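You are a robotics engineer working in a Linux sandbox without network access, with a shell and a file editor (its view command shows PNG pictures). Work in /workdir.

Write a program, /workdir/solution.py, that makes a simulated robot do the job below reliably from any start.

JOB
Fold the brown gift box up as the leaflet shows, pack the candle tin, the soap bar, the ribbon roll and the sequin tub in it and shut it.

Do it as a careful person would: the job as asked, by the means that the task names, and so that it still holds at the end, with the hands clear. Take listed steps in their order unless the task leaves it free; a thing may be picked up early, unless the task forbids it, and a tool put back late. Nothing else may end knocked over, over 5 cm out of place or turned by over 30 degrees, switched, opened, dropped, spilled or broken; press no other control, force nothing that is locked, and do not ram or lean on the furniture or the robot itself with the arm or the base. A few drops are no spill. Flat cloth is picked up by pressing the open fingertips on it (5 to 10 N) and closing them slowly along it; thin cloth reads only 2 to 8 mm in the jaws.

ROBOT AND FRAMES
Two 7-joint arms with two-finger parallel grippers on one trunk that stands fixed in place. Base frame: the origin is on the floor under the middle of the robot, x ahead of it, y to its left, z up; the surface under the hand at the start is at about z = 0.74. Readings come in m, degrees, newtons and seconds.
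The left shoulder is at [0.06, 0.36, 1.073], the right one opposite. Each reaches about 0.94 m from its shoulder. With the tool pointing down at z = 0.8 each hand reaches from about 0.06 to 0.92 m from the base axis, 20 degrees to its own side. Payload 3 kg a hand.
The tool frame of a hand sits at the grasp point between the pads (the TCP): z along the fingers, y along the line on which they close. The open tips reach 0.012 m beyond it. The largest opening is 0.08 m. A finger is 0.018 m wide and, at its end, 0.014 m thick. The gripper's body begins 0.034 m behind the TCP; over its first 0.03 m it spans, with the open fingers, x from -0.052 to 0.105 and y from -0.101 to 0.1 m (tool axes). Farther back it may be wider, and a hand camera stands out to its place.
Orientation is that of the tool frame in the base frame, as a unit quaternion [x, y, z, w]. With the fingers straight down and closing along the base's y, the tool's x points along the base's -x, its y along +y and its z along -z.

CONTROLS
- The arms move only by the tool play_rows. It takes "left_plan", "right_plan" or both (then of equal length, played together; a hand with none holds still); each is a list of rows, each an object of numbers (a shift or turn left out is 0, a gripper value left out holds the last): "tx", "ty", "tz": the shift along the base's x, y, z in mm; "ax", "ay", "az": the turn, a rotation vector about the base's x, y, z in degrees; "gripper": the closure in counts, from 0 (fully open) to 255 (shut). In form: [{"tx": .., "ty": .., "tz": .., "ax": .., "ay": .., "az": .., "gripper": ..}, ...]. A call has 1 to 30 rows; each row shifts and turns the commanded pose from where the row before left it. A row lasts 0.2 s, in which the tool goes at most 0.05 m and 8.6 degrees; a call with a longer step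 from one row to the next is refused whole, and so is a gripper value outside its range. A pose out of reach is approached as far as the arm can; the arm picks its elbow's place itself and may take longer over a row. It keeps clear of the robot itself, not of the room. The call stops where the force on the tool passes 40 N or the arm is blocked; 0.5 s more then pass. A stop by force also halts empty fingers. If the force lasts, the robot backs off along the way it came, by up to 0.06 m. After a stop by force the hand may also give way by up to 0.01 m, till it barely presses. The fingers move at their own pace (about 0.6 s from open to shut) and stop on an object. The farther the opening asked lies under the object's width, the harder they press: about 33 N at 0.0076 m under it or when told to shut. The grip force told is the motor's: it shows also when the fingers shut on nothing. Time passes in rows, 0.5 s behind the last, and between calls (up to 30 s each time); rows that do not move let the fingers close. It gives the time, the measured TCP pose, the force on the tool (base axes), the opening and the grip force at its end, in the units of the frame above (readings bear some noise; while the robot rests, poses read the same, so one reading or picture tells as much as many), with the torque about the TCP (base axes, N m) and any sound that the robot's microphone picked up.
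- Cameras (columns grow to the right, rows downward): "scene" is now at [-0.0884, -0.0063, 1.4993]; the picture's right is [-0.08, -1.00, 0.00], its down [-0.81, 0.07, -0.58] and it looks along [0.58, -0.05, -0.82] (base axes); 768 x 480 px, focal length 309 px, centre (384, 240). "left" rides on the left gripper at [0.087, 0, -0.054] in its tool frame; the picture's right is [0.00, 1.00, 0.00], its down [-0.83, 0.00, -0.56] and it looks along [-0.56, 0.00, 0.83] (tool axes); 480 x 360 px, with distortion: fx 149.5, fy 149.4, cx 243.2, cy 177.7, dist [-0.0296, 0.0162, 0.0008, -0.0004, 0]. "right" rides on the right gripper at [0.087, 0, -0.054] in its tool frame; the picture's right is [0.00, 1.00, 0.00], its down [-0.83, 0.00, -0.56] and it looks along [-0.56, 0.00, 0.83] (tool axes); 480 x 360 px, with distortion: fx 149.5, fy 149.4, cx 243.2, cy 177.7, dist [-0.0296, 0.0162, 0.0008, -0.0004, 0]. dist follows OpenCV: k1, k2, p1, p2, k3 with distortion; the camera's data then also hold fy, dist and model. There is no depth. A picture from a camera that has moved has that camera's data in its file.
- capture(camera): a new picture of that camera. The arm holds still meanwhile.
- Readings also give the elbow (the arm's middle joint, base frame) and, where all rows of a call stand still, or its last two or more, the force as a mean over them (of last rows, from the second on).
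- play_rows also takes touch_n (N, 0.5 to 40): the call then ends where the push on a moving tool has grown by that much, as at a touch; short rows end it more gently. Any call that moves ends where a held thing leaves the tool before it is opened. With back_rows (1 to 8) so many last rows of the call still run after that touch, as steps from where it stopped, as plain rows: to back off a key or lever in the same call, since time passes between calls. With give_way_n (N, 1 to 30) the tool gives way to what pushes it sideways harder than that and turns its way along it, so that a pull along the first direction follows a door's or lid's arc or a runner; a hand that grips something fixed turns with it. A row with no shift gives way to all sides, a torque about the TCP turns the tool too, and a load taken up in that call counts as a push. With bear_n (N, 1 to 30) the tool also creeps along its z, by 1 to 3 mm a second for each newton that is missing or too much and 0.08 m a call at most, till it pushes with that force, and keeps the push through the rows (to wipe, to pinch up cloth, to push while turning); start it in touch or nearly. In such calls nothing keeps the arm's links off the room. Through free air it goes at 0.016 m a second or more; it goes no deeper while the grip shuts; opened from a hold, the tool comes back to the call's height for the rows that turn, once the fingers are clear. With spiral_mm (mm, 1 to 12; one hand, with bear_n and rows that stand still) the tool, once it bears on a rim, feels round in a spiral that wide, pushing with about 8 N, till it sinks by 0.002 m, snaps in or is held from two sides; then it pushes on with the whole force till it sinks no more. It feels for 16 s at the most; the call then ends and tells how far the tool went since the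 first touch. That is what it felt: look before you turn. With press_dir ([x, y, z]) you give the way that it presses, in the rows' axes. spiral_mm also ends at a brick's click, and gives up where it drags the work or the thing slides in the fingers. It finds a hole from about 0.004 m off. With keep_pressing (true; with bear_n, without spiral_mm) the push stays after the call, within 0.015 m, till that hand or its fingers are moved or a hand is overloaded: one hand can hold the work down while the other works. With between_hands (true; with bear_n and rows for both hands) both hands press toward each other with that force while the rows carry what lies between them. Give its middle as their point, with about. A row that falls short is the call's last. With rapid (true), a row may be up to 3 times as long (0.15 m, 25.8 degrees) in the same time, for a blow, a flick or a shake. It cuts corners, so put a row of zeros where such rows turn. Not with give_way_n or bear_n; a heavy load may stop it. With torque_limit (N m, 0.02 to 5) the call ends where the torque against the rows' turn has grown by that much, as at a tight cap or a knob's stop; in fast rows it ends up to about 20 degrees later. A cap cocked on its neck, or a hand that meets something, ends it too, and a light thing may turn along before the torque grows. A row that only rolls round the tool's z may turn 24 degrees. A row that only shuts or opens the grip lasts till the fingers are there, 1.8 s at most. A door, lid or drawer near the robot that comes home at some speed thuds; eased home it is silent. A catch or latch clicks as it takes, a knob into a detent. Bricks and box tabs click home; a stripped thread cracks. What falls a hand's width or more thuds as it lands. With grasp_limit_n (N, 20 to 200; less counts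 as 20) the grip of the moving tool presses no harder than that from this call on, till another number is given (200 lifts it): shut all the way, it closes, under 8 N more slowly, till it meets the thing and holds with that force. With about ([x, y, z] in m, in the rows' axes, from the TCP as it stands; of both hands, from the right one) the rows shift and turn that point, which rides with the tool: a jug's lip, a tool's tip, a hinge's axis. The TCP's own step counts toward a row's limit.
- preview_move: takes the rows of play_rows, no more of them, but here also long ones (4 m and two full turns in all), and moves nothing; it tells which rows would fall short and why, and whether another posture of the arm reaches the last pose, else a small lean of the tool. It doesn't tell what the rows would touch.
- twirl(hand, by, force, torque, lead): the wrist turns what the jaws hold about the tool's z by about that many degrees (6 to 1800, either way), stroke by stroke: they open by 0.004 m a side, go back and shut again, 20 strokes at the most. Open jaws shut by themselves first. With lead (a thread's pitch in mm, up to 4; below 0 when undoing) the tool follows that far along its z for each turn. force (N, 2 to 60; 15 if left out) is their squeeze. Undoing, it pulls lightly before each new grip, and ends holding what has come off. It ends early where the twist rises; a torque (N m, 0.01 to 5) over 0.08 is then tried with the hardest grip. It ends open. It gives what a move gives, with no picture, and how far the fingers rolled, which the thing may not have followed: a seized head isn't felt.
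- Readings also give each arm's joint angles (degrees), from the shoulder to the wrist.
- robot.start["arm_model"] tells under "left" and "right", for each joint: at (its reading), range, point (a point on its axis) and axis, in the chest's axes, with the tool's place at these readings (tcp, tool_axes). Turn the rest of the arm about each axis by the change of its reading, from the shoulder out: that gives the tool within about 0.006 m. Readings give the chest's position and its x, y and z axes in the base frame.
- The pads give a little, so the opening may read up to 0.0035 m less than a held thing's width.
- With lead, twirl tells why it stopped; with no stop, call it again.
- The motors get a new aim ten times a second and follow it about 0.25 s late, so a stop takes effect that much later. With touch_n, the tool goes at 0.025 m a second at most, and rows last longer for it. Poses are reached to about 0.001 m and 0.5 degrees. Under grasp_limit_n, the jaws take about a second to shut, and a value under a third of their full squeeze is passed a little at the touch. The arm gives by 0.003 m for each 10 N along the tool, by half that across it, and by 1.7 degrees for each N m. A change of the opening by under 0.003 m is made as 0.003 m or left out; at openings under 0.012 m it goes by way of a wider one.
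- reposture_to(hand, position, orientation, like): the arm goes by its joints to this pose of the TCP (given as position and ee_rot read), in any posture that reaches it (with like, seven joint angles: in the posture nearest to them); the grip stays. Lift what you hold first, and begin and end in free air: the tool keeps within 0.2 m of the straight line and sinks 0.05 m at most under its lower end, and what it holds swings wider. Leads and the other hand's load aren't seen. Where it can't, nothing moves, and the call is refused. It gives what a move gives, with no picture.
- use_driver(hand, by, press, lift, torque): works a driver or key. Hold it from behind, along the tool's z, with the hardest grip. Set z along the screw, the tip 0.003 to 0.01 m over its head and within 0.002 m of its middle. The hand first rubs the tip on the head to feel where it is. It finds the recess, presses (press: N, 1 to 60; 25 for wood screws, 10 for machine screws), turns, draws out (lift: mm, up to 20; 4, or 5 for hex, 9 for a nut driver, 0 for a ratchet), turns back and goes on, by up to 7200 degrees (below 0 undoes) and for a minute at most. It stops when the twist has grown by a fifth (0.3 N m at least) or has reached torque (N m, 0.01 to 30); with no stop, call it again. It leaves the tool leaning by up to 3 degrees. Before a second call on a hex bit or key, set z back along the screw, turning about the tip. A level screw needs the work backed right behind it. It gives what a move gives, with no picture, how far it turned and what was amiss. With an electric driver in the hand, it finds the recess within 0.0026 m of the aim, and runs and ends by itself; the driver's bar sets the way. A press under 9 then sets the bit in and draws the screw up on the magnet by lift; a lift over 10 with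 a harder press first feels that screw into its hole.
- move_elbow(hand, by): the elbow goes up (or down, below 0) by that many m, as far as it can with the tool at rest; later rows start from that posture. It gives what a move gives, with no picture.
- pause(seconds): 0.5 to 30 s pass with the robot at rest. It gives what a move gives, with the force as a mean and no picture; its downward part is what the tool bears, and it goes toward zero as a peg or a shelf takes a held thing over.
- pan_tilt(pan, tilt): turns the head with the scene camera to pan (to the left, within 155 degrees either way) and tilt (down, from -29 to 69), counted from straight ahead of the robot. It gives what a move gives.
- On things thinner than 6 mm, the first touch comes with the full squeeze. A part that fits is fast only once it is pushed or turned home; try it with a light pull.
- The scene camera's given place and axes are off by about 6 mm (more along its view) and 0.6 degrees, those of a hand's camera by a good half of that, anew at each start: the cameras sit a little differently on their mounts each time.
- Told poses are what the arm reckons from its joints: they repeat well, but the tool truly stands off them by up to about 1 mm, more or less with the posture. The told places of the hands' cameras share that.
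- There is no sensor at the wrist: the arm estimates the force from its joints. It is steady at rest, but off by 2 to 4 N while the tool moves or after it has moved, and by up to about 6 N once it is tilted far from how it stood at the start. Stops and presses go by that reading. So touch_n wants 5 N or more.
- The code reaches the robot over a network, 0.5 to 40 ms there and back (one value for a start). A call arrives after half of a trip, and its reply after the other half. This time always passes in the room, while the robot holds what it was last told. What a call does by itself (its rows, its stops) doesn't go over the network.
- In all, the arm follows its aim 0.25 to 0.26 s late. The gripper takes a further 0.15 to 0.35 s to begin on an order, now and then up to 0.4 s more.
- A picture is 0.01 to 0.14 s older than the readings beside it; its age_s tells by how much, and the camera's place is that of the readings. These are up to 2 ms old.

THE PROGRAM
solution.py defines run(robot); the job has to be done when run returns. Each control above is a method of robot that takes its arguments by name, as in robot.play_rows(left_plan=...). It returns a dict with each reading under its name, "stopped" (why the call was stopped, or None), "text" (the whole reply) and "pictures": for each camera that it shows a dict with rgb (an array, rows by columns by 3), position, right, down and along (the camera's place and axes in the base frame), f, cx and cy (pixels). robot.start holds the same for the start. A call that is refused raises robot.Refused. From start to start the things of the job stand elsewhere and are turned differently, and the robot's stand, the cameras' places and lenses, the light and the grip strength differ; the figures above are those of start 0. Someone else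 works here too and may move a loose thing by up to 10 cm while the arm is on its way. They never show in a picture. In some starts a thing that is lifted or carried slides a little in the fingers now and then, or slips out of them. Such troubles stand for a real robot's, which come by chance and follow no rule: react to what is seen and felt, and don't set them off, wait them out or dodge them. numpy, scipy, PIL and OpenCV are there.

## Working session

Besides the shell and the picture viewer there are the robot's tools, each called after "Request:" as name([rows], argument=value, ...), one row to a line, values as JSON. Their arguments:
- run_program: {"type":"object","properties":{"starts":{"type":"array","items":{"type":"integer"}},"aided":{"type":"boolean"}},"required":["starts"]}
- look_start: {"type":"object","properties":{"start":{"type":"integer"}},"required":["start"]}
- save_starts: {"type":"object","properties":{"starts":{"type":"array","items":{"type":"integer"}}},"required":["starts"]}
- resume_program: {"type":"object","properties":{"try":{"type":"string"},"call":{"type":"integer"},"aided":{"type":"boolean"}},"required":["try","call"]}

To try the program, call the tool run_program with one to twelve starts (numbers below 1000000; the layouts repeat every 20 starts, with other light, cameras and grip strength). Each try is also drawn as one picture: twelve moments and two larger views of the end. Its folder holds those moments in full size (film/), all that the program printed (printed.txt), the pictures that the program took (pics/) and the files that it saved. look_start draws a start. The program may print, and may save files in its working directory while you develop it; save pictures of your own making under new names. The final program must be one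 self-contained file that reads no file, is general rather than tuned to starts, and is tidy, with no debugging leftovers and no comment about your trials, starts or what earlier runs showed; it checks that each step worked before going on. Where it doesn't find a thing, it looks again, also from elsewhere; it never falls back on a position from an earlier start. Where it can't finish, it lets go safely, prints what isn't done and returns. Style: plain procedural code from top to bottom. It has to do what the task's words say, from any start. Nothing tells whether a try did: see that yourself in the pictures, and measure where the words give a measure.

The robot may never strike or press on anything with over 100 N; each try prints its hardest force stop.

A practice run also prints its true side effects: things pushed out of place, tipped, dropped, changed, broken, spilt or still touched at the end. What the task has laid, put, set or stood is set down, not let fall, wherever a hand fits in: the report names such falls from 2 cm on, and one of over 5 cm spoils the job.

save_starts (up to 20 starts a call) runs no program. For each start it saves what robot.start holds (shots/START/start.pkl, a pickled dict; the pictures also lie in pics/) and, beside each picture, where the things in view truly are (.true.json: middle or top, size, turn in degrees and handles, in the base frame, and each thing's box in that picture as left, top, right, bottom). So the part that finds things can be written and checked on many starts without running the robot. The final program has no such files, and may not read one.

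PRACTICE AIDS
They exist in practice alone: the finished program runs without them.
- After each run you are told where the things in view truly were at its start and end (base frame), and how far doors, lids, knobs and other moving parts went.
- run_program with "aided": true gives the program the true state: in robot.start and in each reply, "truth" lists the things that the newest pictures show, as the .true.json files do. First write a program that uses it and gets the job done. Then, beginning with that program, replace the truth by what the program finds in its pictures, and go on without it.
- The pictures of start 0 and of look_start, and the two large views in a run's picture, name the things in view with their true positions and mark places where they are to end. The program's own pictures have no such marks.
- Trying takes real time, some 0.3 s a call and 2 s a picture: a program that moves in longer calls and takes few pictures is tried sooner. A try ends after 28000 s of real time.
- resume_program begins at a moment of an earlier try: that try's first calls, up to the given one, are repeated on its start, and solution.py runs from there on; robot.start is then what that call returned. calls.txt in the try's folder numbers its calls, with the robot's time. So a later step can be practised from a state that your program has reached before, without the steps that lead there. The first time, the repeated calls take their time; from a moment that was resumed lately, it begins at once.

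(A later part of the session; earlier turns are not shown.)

```bash
cd /workdir; ls; ls dev; wc -l dev/*.py; cat dev/build.sh; cat dev/last.sh; cat dev/motion.py
```

```text
dev
pics
runs
shots
solution.py
start0
build.sh
dbg.py
dry.py
fold.py
kin.py
last.sh
layouts.pkl
layouts.py
lib0.py
lib1.py
motion.py
vis.py
   71 dev/dbg.py
   41 dev/dry.py
  161 dev/fold.py
   55 dev/kin.py
   27 dev/layouts.py
   31 dev/lib0.py
   39 dev/lib1.py
  133 dev/motion.py
   22 dev/vis.py
  580 total
#!/bin/bash
cd /workdir; cat dev/motion.py dev/kin.py dev/dbg.py dev/fold.py > solution.py; sed 's/^def run(/def main(/' >> solution.py
cat >> solution.py <<'R'

def run(robot):
    try: main(robot)
    except Trouble as e:
        log('TROUBLE', e); snap(robot, 'left', 'right', 'scene'); rep('trouble', 'left'); rep('trouble', 'right')
R
if [ -n "$1" ]; then python3 - $1 $2 >> solution.py <<'P'
import sys; sys.path.insert(0,'dev')
from kin import load_rec
t = [float(l.split()[1]) for l in open(f'runs/{sys.argv[1]}/calls.txt') if l.split()[0]==sys.argv[2]][0]
r = min(load_rec(f'runs/{sys.argv[1]}/rec.pkl'), key=lambda r: abs(r['time']-t))
print('RESUME =', dict(aim={h:(a[0].tolist(),a[1].tolist(),float(a[2])) for h,a in r['aim'].items()}, frame=[v.tolist() for v in r['frame']]))
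P
fi
#!/bin/bash
d=$(ls -d /workdir/runs/* | tail -1); echo $d; cat $d/log.txt
import math

import cv2
import numpy as np
from scipy.spatial.transform import Rotation

TABLE = 740.0
CARD = 2.8
TIP = 12.0
FINGER = 14.0
X, Y, Z = np.eye(3)

BASES = {"left": np.array([60.0, 360.0, 0.0]), "right": np.array([60.0, -360.0, 0.0])}

state = {}


class Trouble(Exception):
    """A step cannot be done."""


def unit(v):
    return np.asarray(v, float) / np.linalg.norm(v)


def turn(axis, degrees):
    return Rotation.from_rotvec(unit(axis) * math.radians(degrees)).as_matrix()


def sin(degrees):
    return np.sin(np.radians(degrees))


def cos(degrees):
    return np.cos(np.radians(degrees))


def measured(hand):
    reading = state["reading"]
    return (np.array(reading[hand + "_position"]) * 1000,
            Rotation.from_quat(reading[hand + "_ee_rot"]).as_matrix())


def force(hand):
    return np.array(state["reading"][hand + "_force"])


def rows_for(hand, stops, speed):
    place, axes, gap = state["aim"][hand]
    rows = []
    for new_place, new_axes, gap in stops:
        spin = Rotation.from_matrix(new_axes @ axes.T).as_rotvec(degrees=True)
        count = max(1, math.ceil(max(np.linalg.norm(new_place - place) / (0.2 * speed), np.linalg.norm(spin) / 8)))
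        for i in range(1, count + 1):
            part = Rotation.from_rotvec(spin * i / count, degrees=True).as_matrix()
            rows.append((place + (new_place - place) * i / count, part @ axes, gap))
        place, axes = new_place, new_axes
    return rows


def move_both(robot, ways, speed=200, **options):
    """Lead each hand through its stops (place, axes, opening); tells whether all of them were reached."""
    aims = {hand: rows_for(hand, stops, speed) for hand, stops in ways.items()}
    count = max(len(rows) for rows in aims.values())
    watch(aims)
    for first in range(0, count, 30):
        plans = {}
        for hand, rows in aims.items():
            plan = plans[hand + "_plan"] = []
            for i in range(first, min(first + 30, count)):
                place, axes, gap = rows[min(i, len(rows) - 1)]
                old_place, old_axes, _ = state["aim"][hand]
                spin = Rotation.from_matrix(axes @ old_axes.T).as_rotvec(degrees=True)
                row = dict(zip(("tx", "ty", "tz", "ax", "ay", "az"), map(float, [*(place - old_place), *spin])))
                plan.append(dict(row, gripper=int(round(255 * (1 - gap / 80)))))
                state["aim"][hand] = (place, axes, gap)
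        reading = state["reading"] = robot.play_rows(**plans, **options)
        note(reading)
        halted = reading["stopped"] or "short" in reading["text"]
        if halted or "bear_n" in options:
            for hand in BASES:
                state["aim"][hand] = (*measured(hand), state["aim"][hand][2])
        if "passed its limit" in reading["text"]:
            raise Trouble("a hand met something")
        if halted:
            return False
    return True


def move(robot, hand, stops, speed=200, **options):
    return move_both(robot, {hand: stops}, speed, **options)


def at(point, camera, gap, fingers=-Z, across=0.0, side=X, ahead=0.0, depth=0.0):
    """A stop, from box coordinates: the fingertips' end lies at point."""
    origin, frame = state["frame"]
    z = unit(fingers)
    x = unit(camera - z * (camera @ z))
    y = np.cross(z, x)
    y = y if y @ side > 0 else -y
    place = origin + frame @ (np.asarray(point, float) - (TIP - depth) * z - across * y - ahead * x)
    x, z = frame @ x, frame @ z
    return place, np.column_stack([x, np.cross(z, x), z]), gap


def raised(stop, height):
    place, axes, gap = stop
    return np.array([place[0], place[1], max(place[2], TABLE + height)]), axes, gap


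def shifted(stop, by):
    return stop[0] + by, stop[1], stop[2]


def over_to(hand, stop, height=90):
    return [raised(state["aim"][hand], height), raised(stop, height), stop]


def leaning(toward, degrees):
    """The fingers' direction when the wrist leans toward a level direction."""
    return -Z * cos(degrees) - toward * sin(degrees)


def pressed(hand, stop, sink):
    """The aim that presses straight down; the arm, as it gives, would else slide away from its base."""
    back = BASES[hand] - stop[0] * [1, 1, 0]
    return shifted(stop, sink * (0.38 * unit(back) - Z))


def hold(robot, hand, stop, sink=10, height=90):
    move(robot, hand, over_to(hand, shifted(stop, 8 * Z), height))
    move(robot, hand, [shifted(stop, Z), pressed(hand, stop, sink)], speed=25)
    rep('hold', hand)
```

```bash
cd /workdir; cat dev/fold.py; cat dev/dbg.py; cat /tmp/r3.py
```

```text
def lift_edge(robot, hand, arc, out, first, overhangs=False):
    """Push a fingertip against the cut edge of a flap and raise it by friction; gives how far off the edge lay."""
    out = state["frame"][1] @ out
    start = arc[0]
    move(robot, hand, over_to(hand, shifted(start, 8 * out + 6 * Z)))
    move(robot, hand, [shifted(start, 8 * out - (9 if overhangs else 2.5) * Z)], speed=12)
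    level = (measured(hand)[0] - start[0])[2] * Z - 0.6 * Z; rep('table', hand)
    for count in (first, len(arc))[overhangs:]:
        asked = -3
        for _ in range(5):
            move(robot, hand, [shifted(start, level + asked * out)], speed=25)
            found = (measured(hand)[0] - start[0]) @ out; rep(f'edge {asked:.1f} {found:.1f}', hand)
            if found - asked > 3.5:
                break
            asked = found - 5.5
        push = np.interp(range(len(arc)), (first, len(arc)), (5, 1))
        way = [shifted(stop, level + (found - depth) * out) for stop, depth in zip(arc[:count], push)]
        move(robot, hand, way + way[-1:] * 3); rep('lifted', hand)
        if count < len(arc):
            clear = shifted(start, level + (found + 5) * out)
            move(robot, hand, [raised(clear, way[-1][0][2] - TABLE), shifted(clear, 3 * Z)], speed=50)
            move(robot, hand, [shifted(clear, -Z)], speed=10); rep('rest', hand)
    return (found + 1) * out


def crease(robot, hand, hinge, out, length, camera, final, lean=0, overhangs=False):
    """Lift a flat flap by its edge and bend it over, so far that it springs back to upright."""
    hinge = np.array([*hinge, 0.0])

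    def corner(reach, height, angle=0):
        fingers = leaning(camera, np.interp(angle, (45, 105), (0, lean))) + np.interp(angle, (20, 90), (0.03, -0.15)) * out
        return at(hinge + reach * out + height * Z, camera, 0, fingers, -FINGER, out, 9)

    arc = [corner(length * cos(a), length * sin(a), a) for a in range(0, 61, 4)]
    offset = lift_edge(robot, hand, arc, out, 7, overhangs)
    way = [corner(length * cos(a) + CARD / 2, length * sin(a) - 10, a) for a in (75, 90)]
    way += [corner((length - 10) * cos(a) + CARD / 2 * sin(a), (length - 10) * sin(a) + CARD / 2 * (1 - cos(a)), a) for a in np.linspace(105, final, 4)]
    way = [shifted(stop, offset) for stop in way]
    move(robot, hand, way + way[-1:] * 18, speed=50); rep('bent', hand)
    move(robot, hand, way[-2:-5:-1] + [corner(8, length - 10, 105), corner(8, 78, 105)], speed=80); rep('done', hand)


def fold_ear(robot, hand, sx, sy, final=168):
    hinge = np.array([sx * 100, sy * 88.0, 25.0])
    out, along = sx * X, sy * Y

    def push(a):
        ray = along * cos(a) - out * sin(a)
        normal = out * cos(a) + along * sin(a)
        fingers = leaning(out, 12 * cos(a))
        return at(hinge + 42 * ray + normal * (CARD / 2 + FINGER * abs(normal[0]) + 9 * abs(normal[1])), along, 0, fingers)

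    move(robot, hand, over_to(hand, push(-30)))
    move(robot, hand, [push(a) for a in np.linspace(0, 90, 7)], speed=60); rep('ear 90', hand)
    move(robot, hand, [push(a) for a in np.linspace(105, final, 5)] + [push(final)] * 15, speed=60); rep('ear bent', hand)
    move(robot, hand, [push(130), push(100), push(85), raised(push(85), 90)], speed=100); rep('ear done', hand)


def drag(robot, A, B, goal):
    origin, frame = state["frame"]
    spots = {B: np.array([50, -20, CARD]), A: np.array([50, 250, CARD])}
    for hand, spot in spots.items():
        hold(robot, hand, at(spot, -X, 0), sink=3, height=40)
    spin = np.degrees(np.arctan2(frame[1, 0], frame[0, 0]))
    ways = {A: [], B: []}
    for part in np.linspace(0, 1, int(np.linalg.norm(goal - origin) / 5 + abs(spin)) + 2)[1:]:
        state["frame"] = origin + (goal - origin) * part, turn(Z, -spin * part) @ frame
        for hand, spot in spots.items():
            ways[hand].append(pressed(hand, at(spot, -X, 0), 3))
    move_both(robot, ways); rep('dragged', A)
    move_both(robot, {hand: [raised(state["aim"][hand], 60)] for hand in spots})


def nudge_side(robot, hand, sx, y, camera, final=94):
    out = sx * X
    push = lambda a: at((sx * (98 + 40 * cos(a)), y, 41), camera, 0, leaning(out, 8), -FINGER, out)
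    move(robot, hand, over_to(hand, push(55)))
    move(robot, hand, [push(final)] * 4, speed=30); rep('nudged', hand)
    move(robot, hand, [push(65), raised(push(65), 90)], speed=100); rep('nudge done', hand)


def roll_front_wall(robot, hand, x=25, gap=32):
    def face(wall, curl, reach):
        angles = np.array([wall, wall + curl / 2, wall + curl, wall + curl - 90])
        lengths = np.array([53.1, 7.1, reach, CARD / 2])
        return np.array([x, -91.8 - lengths @ cos(angles), CARD / 2 + lengths @ sin(angles)])

    def outer(point, lean=-2):
        return at(point, -X, gap, leaning(-Y, lean), gap / 2 + FINGER, Y)

    def inner(point, lean, gap=gap):
        return at(point, -X, gap, leaning(-Y, lean), gap / 2, Y)

    lift_edge(robot, hand, [outer(face(a, min(a, 18), 51)) for a in np.arange(0, 46, 1.8)], -Y, 12)
    for p, lean in ((face(58, 18, 51) - 9 * Z, 3), (face(72, 18, 42), 8), (face(90, 20, 42), 10), (face(91, 45, 40), 12), (face(91, 75, 38), 15)):
        move(robot, hand, [outer(p, lean)], speed=50); rep('wall', hand)
    for z, lean in ((58, 15), (48, 12), (38, 8), (30, 4), (22, 0)):
        move(robot, hand, [inner((x, -93.2 + gap * cos(lean) - 2, z), lean)], speed=25); rep('roll', hand)
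    for g in (24, 18, 14):
        move(robot, hand, [inner((x, -93.2 + g, 22), 0, g)] * 4, speed=25); rep('close', hand); log(state['reading'][hand + '_grasp_force'])


def lid_point(x, wall, lid, along, inward):
    angles = np.array([wall, wall + lid, wall + lid + 90])
    lengths = np.array([53, along, inward])
    return np.array([x, 91.4 + lengths @ cos(angles), CARD / 2 + lengths @ sin(angles)])


def front(y, z):
    return at((0, y, z), Y, 70, leaning(-Y, 60), ahead=-9)


def raise_back_wall(robot, hand):
    def pinch(wall, lid, gap):
        return at(lid_point(92, wall, lid, 95, 30), -Y, gap, leaning(Y, np.interp(wall + lid, (0, 105), (25, -50))), depth=TIP)

    move(robot, hand, over_to(hand, pinch(0, 0, 24))); rep('at wing', hand)
    move(robot, hand, [pinch(0, 0, 0)], grasp_limit_n=20); rep('pinched', hand)
    for a in (30, 60, 90):
        move(robot, hand, [pinch(b, b / 6, 0) for b in (a - 20, a - 10, a)], speed=100); rep('raise', hand)
    move(robot, hand, [pinch(90, 15, 0)] * 12); snap(robot, 'scene', 'right'); rep('dwell', hand)
    move(robot, hand, [pinch(a, a / 9, 0) for a in (80, 70, 60, 50, 42)]); rep('back', hand)
    move(robot, hand, [pinch(42, 5, 24)], grasp_limit_n=200); rep('open', hand)
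    place, axes, gap = state["aim"][hand]
    move(robot, hand, [(place - 70 * axes[:, 2], axes, gap)]); snap(robot, 'scene'); rep('off', hand)


def shut_lid(robot, hand, helper):
    def shelf(wall, lid):
        return at(lid_point(0, wall, lid, 161, -CARD / 2), -Y, 0, leaning(Y, np.interp(wall + lid, (30, 90), (60, 40))), ahead=9)

    def straddle(lid, behind=0, lean=14, gap=80):
        point = lid_point(0, 90, lid, (80 * cos(104 - lid) - 1.4 - behind) / sin(lid), -CARD / 2)
        return at(point, -X, gap, leaning(Y, 90 - lid + lean), gap / 2, -Y)

    move(robot, hand, over_to(hand, shifted(shelf(12, 0), 55 * state['frame'][1] @ Y), 230) + [shelf(12, 0)]); rep('behind', hand)
    for a in ((24, 2), (36, 5), (48, 10), (60, 13), (70, 15), (80, 17), (90, 18), (90, 28), (90, 38), (90, 48)):
        move(robot, hand, [shelf(*a)], speed=100); rep('push', hand)
    for s in (straddle(52, -70, 2, 0), straddle(62, -40, 2, 0), straddle(64, 12, 2), straddle(64, 12), straddle(64, 0)):
        move(robot, hand, [s], speed=60); rep('straddle', hand)
    snap(robot, hand, helper, 'scene')
    move(robot, helper, [front(-90, 59), front(-130, 62), front(-130, 76)], speed=40); rep('helper off', hand)
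    move(robot, hand, [straddle(72)], speed=60); rep('ready', hand)
    snap(robot, helper)
    for p in ((-112, 72), (-99, 63), (-87, 60)):
        move(robot, helper, [front(*p)], speed=30); rep('tuck', helper)
    snap(robot, helper)
    for a in (74, 76, 78):
        move(robot, hand, [straddle(a)]); rep(f'lay {a}', hand)
    move(robot, helper, [front(-110, 62)], speed=30); rep('tucked', helper)
    snap(robot, helper)
    for a in (82, 86, 90, 92, 94):
        move(robot, hand, [straddle(a)], speed=40); rep(f'lay {a}', hand)
    move(robot, hand, [straddle(94)] * 15); rep('dwell', hand)
    for a in (88, 80):
        move(robot, hand, [straddle(a, 5)], speed=40); rep(f'up {a}', hand)
    move(robot, hand, [raised(straddle(80, 15), 170)])
    snap(robot, hand, helper)
    for _ in range(3):
        state['reading'] = robot.pause(seconds=10); note(state['reading']); rep('wait'); log(angles())

np.set_printoptions(suppress=True, precision=1, linewidth=200)
_LOG = open('log.txt', 'w')
def log(*a):
    _LOG.write(' '.join(str(x) for x in a)+'\n'); _LOG.flush()
SHORT = {'left side':'Ls','right side':'Rs','left front ear':'Lfe','right front ear':'Rfe','left back ear':'Lbe','right back ear':'Rbe','front wall':'fw','wall top':'top','inner wall':'in','back wall':'bw','lid':'lid','lid flap':'flap','left lid wing':'Lw','right lid wing':'Rw'}
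import pickle
_REC = open('rec.pkl', 'wb')
def note(r):
    if 'left_position' in r and 'aim' in state:
        pickle.dump(dict({k: v for k, v in r.items() if k != 'pictures'}, aim=dict(state['aim']), frame=state.get('frame')), _REC); _REC.flush()
    extra = [l for l in r['text'].split('\n') if not l.startswith(('time','left_','right_','chest','head','left joints','right joints','taken','stops so far'))]
    if extra: log('  !!', extra)
    if 'truth' in r: state['truth'] = r['truth']
def tr():
    return {t['name'].replace('brown gift box', '').strip(): t for t in state.get('truth', [])}
def true_pose():
    T = tr()
    M = {'front wall': (0,-91.8), 'back wall': (0,91.4), 'left side': (-96.5,0), 'right side': (96.5,0)}
    flat = lambda *n: all(k in T and abs(T[k]['now'])<3 for k in n)
    if flat('front wall'): M['wall top'] = (0,-144.9)
    if flat('back wall'): M['lid'] = (0,144.4)
    if flat('back wall','lid'): M['lid flap'] = (0,317.2); M['left lid wing'] = (-92,231); M['right lid wing'] = (92,231)
    A = [M[k] for k in M if k in T]; B = [T[k]['pivot'][:2] for k in M if k in T]
    if '' in T: A.append((0,0)); B.append(T['']['centre'][:2])
    if len(A) < 2: return None
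    A = np.array(A)@[1,1j]; B = np.array(B)@[1,1j]*1000
    w = np.sum((B-B.mean())*np.conj(A-A.mean())); w /= abs(w)
    o = B.mean()-w*A.mean()
    return np.array([o.real, o.imag, np.degrees(np.angle(w))])
def frame_from_truth():
    x, y, yaw = true_pose()
    F = turn(Z, yaw)
    if F[0,0] < 0: F[:,0] *= -1
    state['frame'] = (np.array([x, y, TABLE]), F)
def angles():
    return {SHORT[k]: t['now'] for k, t in tr().items() if 'now' in t}
def rep(tag, h=None):
    r = state['reading']; T = tr()
    s = f"{tag} t={r['time']}"
    o, F = state['frame']
    if h: s += f" {h[0]} {F.T@(measured(h)[0]-o)} F{F.T@force(h)} w={r[h+'_gripper_width']*1000:.1f}"
    s += ' ' + ' '.join(f'{k}={v:.0f}' for k, v in sorted(angles().items()) if abs(v) > 1.5)
    if '' in T: s += f" | box {F.T@(np.array(T['']['centre'])*1000-o)} {T['']['yaw']:.0f} {T['']['tilt']}"
    if W['c'][0] < 40: s += ' CLR %.0f %s %s' % W['c']
    if W['j'][0] < 12: s += ' LIM %.0f %s' % W['j']
    if W['e'] > 2: s += ' IKERR %.0f' % W['e']
    W.update(c=(999,'',''), j=(999,''), e=0)
    log(s)
def snap(robot, *cams):
    for c in cams or ('scene',): note(robot.capture(camera=c))
def begin(robot):
    state['reading'] = robot.start
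    if 'left_position' not in robot.start: state['reading'] = robot.pause(seconds=0.5)
    note(state['reading'])
    state['aim'] = {h: (*measured(h), min(80, state['reading'][h+'_gripper_width']*1000)) for h in ('left','right')}
    if 'RESUME' in globals() and state['reading']['time'] > 5:
        state['aim'] = {h: (np.array(a[0]), np.array(a[1]), a[2]) for h, a in RESUME['aim'].items()}
        state['frame'] = tuple(map(np.array, RESUME['frame']))

W = dict(c=(999,'',''), j=(999,''), e=0)
def watch(aims):
    r = state['reading']
    q = {h: np.radians(r[h+'_joint angles']) for h in ('left','right')}
    for i in range(max(len(v) for v in aims.values())):
        for h, rows in aims.items():
            if i < len(rows):
                q[h], e = ik(h, q[h], *rows[i][:2]); W['e'] = max(W['e'], e)
                m = np.degrees(np.minimum(q[h]-LIM[:,0], LIM[:,1]-q[h]))
                if m.min() < W['j'][0]: W['j'] = (m.min(), h[0]+str(m.argmin()+1))
        W['c'] = min(W['c'], clearance(q['left'], q['right']))

def run(robot):
    begin(robot); snap(robot, 'scene'); frame_from_truth()
    A, B = 'left', 'right'
    hold(robot, B, front(-90, 56), sink=7, height=80); snap(robot, 'scene', B)
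    raise_back_wall(robot, A)
    shut_lid(robot, A, B)
    snap(robot, 'left', 'right', 'scene'); rep('end')
```

```bash
cd /workdir; cat dev/kin.py; cat dev/dry.py; cat dev/vis.py
```

```text
import numpy as np, pickle
from scipy.spatial.transform import Rotation
DH = [(0,333,0),(0,0,-90),(0,316,90),(82.5,0,90),(-82.5,384,-90),(0,0,90),(88,0,90)]
LIM = np.radians([[-164,164],[-99,99],[-164,164],[6,174],[-164,164],[-33,179],[-209,119]])
SG = np.array([1,1,1,-1,1,-1,1]); OFF = np.radians([0,0,0,0,0,180,45])
MIR = np.diag([1.,-1,1])
def frames(q):
    T = np.eye(4); T[:3,3] = (60,-360,740); out = []
    for (a,d,al),t in zip(DH, SG*q+OFF):
        ca,sa = np.cos(np.radians(al)),np.sin(np.radians(al)); c,s = np.cos(t),np.sin(t)
        T = T@np.array([[c,-s,0,a],[s*ca,c*ca,-sa,-sa*d],[s*sa,c*sa,ca,ca*d],[0,0,0,1]]); out.append(T)
    E = np.eye(4); E[:3,:3] = Rotation.from_euler('z',135,degrees=True).as_matrix(); E[2,3] = 207
    out.append(T@E); return out
def toR(h, p, R):
    return (p, R) if h=='right' else (MIR@p, MIR@R@MIR)
def fk(h, q):
    T = frames(q)[-1]; return toR(h, T[:3,3], T[:3,:3])
def jac(Ts):
    p = Ts[-1][:3,3]
    return np.array([[*np.cross(T[:3,2], p-T[:3,3])/1000, *T[:3,2]] for T in Ts[:7]]).T*SG
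def load_rec(path):
    out = []
    with open(path,'rb') as f:
        while True:
            try: out.append(pickle.load(f))
            except Exception: return out
def ik(h, q, p, R, pull=0.0, Q0=np.radians([0,0,0,90,0,73,-45]), iters=6):
    p, R = toR(h, p, R); q = q.copy()
    for i in range(iters):
        Ts = frames(q); J = jac(Ts)
        e = np.r_[(p-Ts[-1][:3,3])/1000, Rotation.from_matrix(R@Ts[-1][:3,:3].T).as_rotvec()]
        if i and np.abs(e).max() < 1e-4: break
        P = J.T@np.linalg.inv(J@J.T+1e-4*np.eye(6))
        dq = P@e
        if i == 0: dq += (np.eye(7)-P@J)@(Q0-q)*pull
        q = np.clip(q+dq, LIM[:,0], LIM[:,1])
    return q, np.linalg.norm(e[:3])*1000
def seg(a,b,r,n): return [(*(np.array(a)+(np.array(b)-np.array(a))*t), r) for t in np.linspace(0,1,n)]
SPH = {
 2: seg((0,0,-200),(0,0,-60),58,4)+seg((82,0,0),(82,55,0),56,2),
 3: seg((0,0,0),(0,0,55),56,2)+seg((-82,70,0),(-82,120,0),56,2),
 4: seg((0,0,-260),(0,10,-200),55,3)+seg((0,45,-160),(0,88,-70),36,4)+seg((0,85,-30),(0,75,5),45,2),
 5: seg((0,0,5),(45,0,5),48,2)+seg((88,-10,0),(88,40,0),44,3),
 7: seg((0,0,-170),(0,0,-125),44,3)+seg((0,-78,-58),(0,78,-58),23,8)+seg((0,-78,-82),(0,78,-82),24,8)+seg((-34,0,-60),(-34,0,-70),19,2)+seg((50,0,-80),(88,0,-68),18,3)+seg((0,0,0),(0,0,-25),16,2),
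}
SPH = {k: np.array(v,float) for k,v in SPH.items()}
def spheres(h, q):
    Ts = frames(q); P = np.vstack([S[:,:3]@Ts[k][:3,:3].T+Ts[k][:3,3] for k,S in SPH.items()])
    return (P if h=='right' else P@MIR)
RAD = np.concatenate([S[:,3] for S in SPH.values()]); NAME = [f'{k+1}.{i}' for k,S in SPH.items() for i in range(len(S))]
def clearance(ql, qr):
    A, B = spheres('left', ql), spheres('right', qr)
    D = np.linalg.norm(A[:,None]-B[None],axis=2)-RAD[:,None]-RAD[None]
    i, j = np.unravel_index(D.argmin(), D.shape)
    return D[i,j], NAME[i], NAME[j]
import sys, os, json, pickle, numpy as np
sys.path.insert(0,'/workdir/dev')
import kin
from scipy.spatial.transform import Rotation
class Robot:
    class Refused(Exception): pass
    def __init__(s, n):
        if '_' in n:
            r = kin.load_rec(f'/workdir/runs/{n.split(":")[0]}/rec.pkl')
            t = [float(l.split()[1]) for l in open(f'/workdir/runs/{n.split(":")[0]}/calls.txt') if l.split()[0]==n.split(':')[1]][0]
            s.start = min(r, key=lambda r: abs(r['time']-t)); s.truth = s.start['truth']
            s.q = {h: np.radians(s.start[h+'_joint angles']) for h in ('left','right')}
            s.aim = {h: list(a) for h, a in s.start['aim'].items()}; s.t = t
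            return
        s.start = pickle.load(open(f'/workdir/shots/{n}/start.pkl','rb'))
        s.truth = s.start['truth'] = json.load(open(f'/workdir/shots/{n}/pics/000_scene.true.json'))['things']
        s.q = {h: np.radians(s.start[h+'_joint angles']) for h in ('left','right')}
        s.aim = {h: [np.array(s.start[h+'_position'])*1000, Rotation.from_quat(s.start[h+'_ee_rot']).as_matrix(), 80] for h in s.q}; s.t = 0
    def reading(s):
        r = dict(stopped=None, text='time', time=round(s.t,1), truth=s.truth, pictures={})
        for h in s.q:
            p,R = kin.fk(h,s.q[h])
            r.update({h+'_position':p/1000, h+'_ee_rot':Rotation.from_matrix(R).as_quat(), h+'_force':[0,0,0], h+'_torque':[0,0,0], h+'_gripper_width':s.aim[h][2]/1000, h+'_grasp_force':0, h+'_joint angles':np.degrees(s.q[h])})
        return r
    def play_rows(s, left_plan=None, right_plan=None, **k):
        for h,plan in (('left',left_plan),('right',right_plan)):
            for row in plan or []:
                a = s.aim[h]; a[0] = a[0]+[row.get(k,0) for k in ('tx','ty','tz')]
                a[1] = Rotation.from_rotvec([row.get(k,0) for k in ('ax','ay','az')],degrees=True).as_matrix()@a[1]
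                if 'gripper' in row: a[2] = 80*(1-row['gripper']/255)
                s.q[h],_ = kin.ik(h,s.q[h],a[0],a[1])
        s.t += 0.5+0.2*len(left_plan or right_plan); return s.reading()
    def pause(s, seconds): return s.reading()
    def capture(s, camera): return dict(text='time', truth=s.truth, pictures={})
os.makedirs('/tmp/dry',exist_ok=True); os.chdir('/tmp/dry')
for n in sys.argv[1:]:
    g = {}; exec(compile(open('/workdir/solution.py').read(),'solution.py','exec'), g); g['run'](Robot(n))
    print('== start', n)
    for l in open('log.txt'):
        k = min([l.find(w) for w in (' CLR',' LIM',' IKERR') if w in l] or [-1])
        if k >= 0: print(l.split(' t=')[0], l[k:].rstrip())
import json, numpy as np, cv2
from PIL import Image
def load(path):
    c = json.load(open(path+'.json'))
    c['rgb'] = np.array(Image.open(path+'.png').convert('RGB'))
    for k in ('position','right','down','along'): c[k] = np.array(c[k])
    return c
def project(c, P):
    d = P - c['position']
    z = d @ c['along']; x = d @ c['right']/z; y = d @ c['down']/z
    if 'dist' in c:
        k1,k2,p1,p2,k3 = c['dist']; r2 = x*x+y*y
        s = 1+k1*r2+k2*r2**2+k3*r2**3
        x, y = x*s+2*p1*x*y+p2*(r2+2*x*x), y*s+p1*(r2+2*y*y)+2*p2*x*y
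    return np.stack([c['cx']+c['f']*x, c['cy']+c.get('fy',c['f'])*y], -1)
def ortho(c, o, yaw, xr, yr, res, z):
    ys = np.arange(yr[0], yr[1], res); xs = np.arange(xr[0], xr[1], res)
    Y, X = np.meshgrid(ys, xs)
    co, si = np.cos(yaw), np.sin(yaw)
    P = np.stack([o[0]+co*X-si*Y, o[1]+si*X+co*Y, np.full_like(X, z)], -1)
    uv = (project(c, P)-0.5).astype(np.float32)
    return cv2.remap(c['rgb'], uv[...,0], uv[...,1], cv2.INTER_CUBIC)
```

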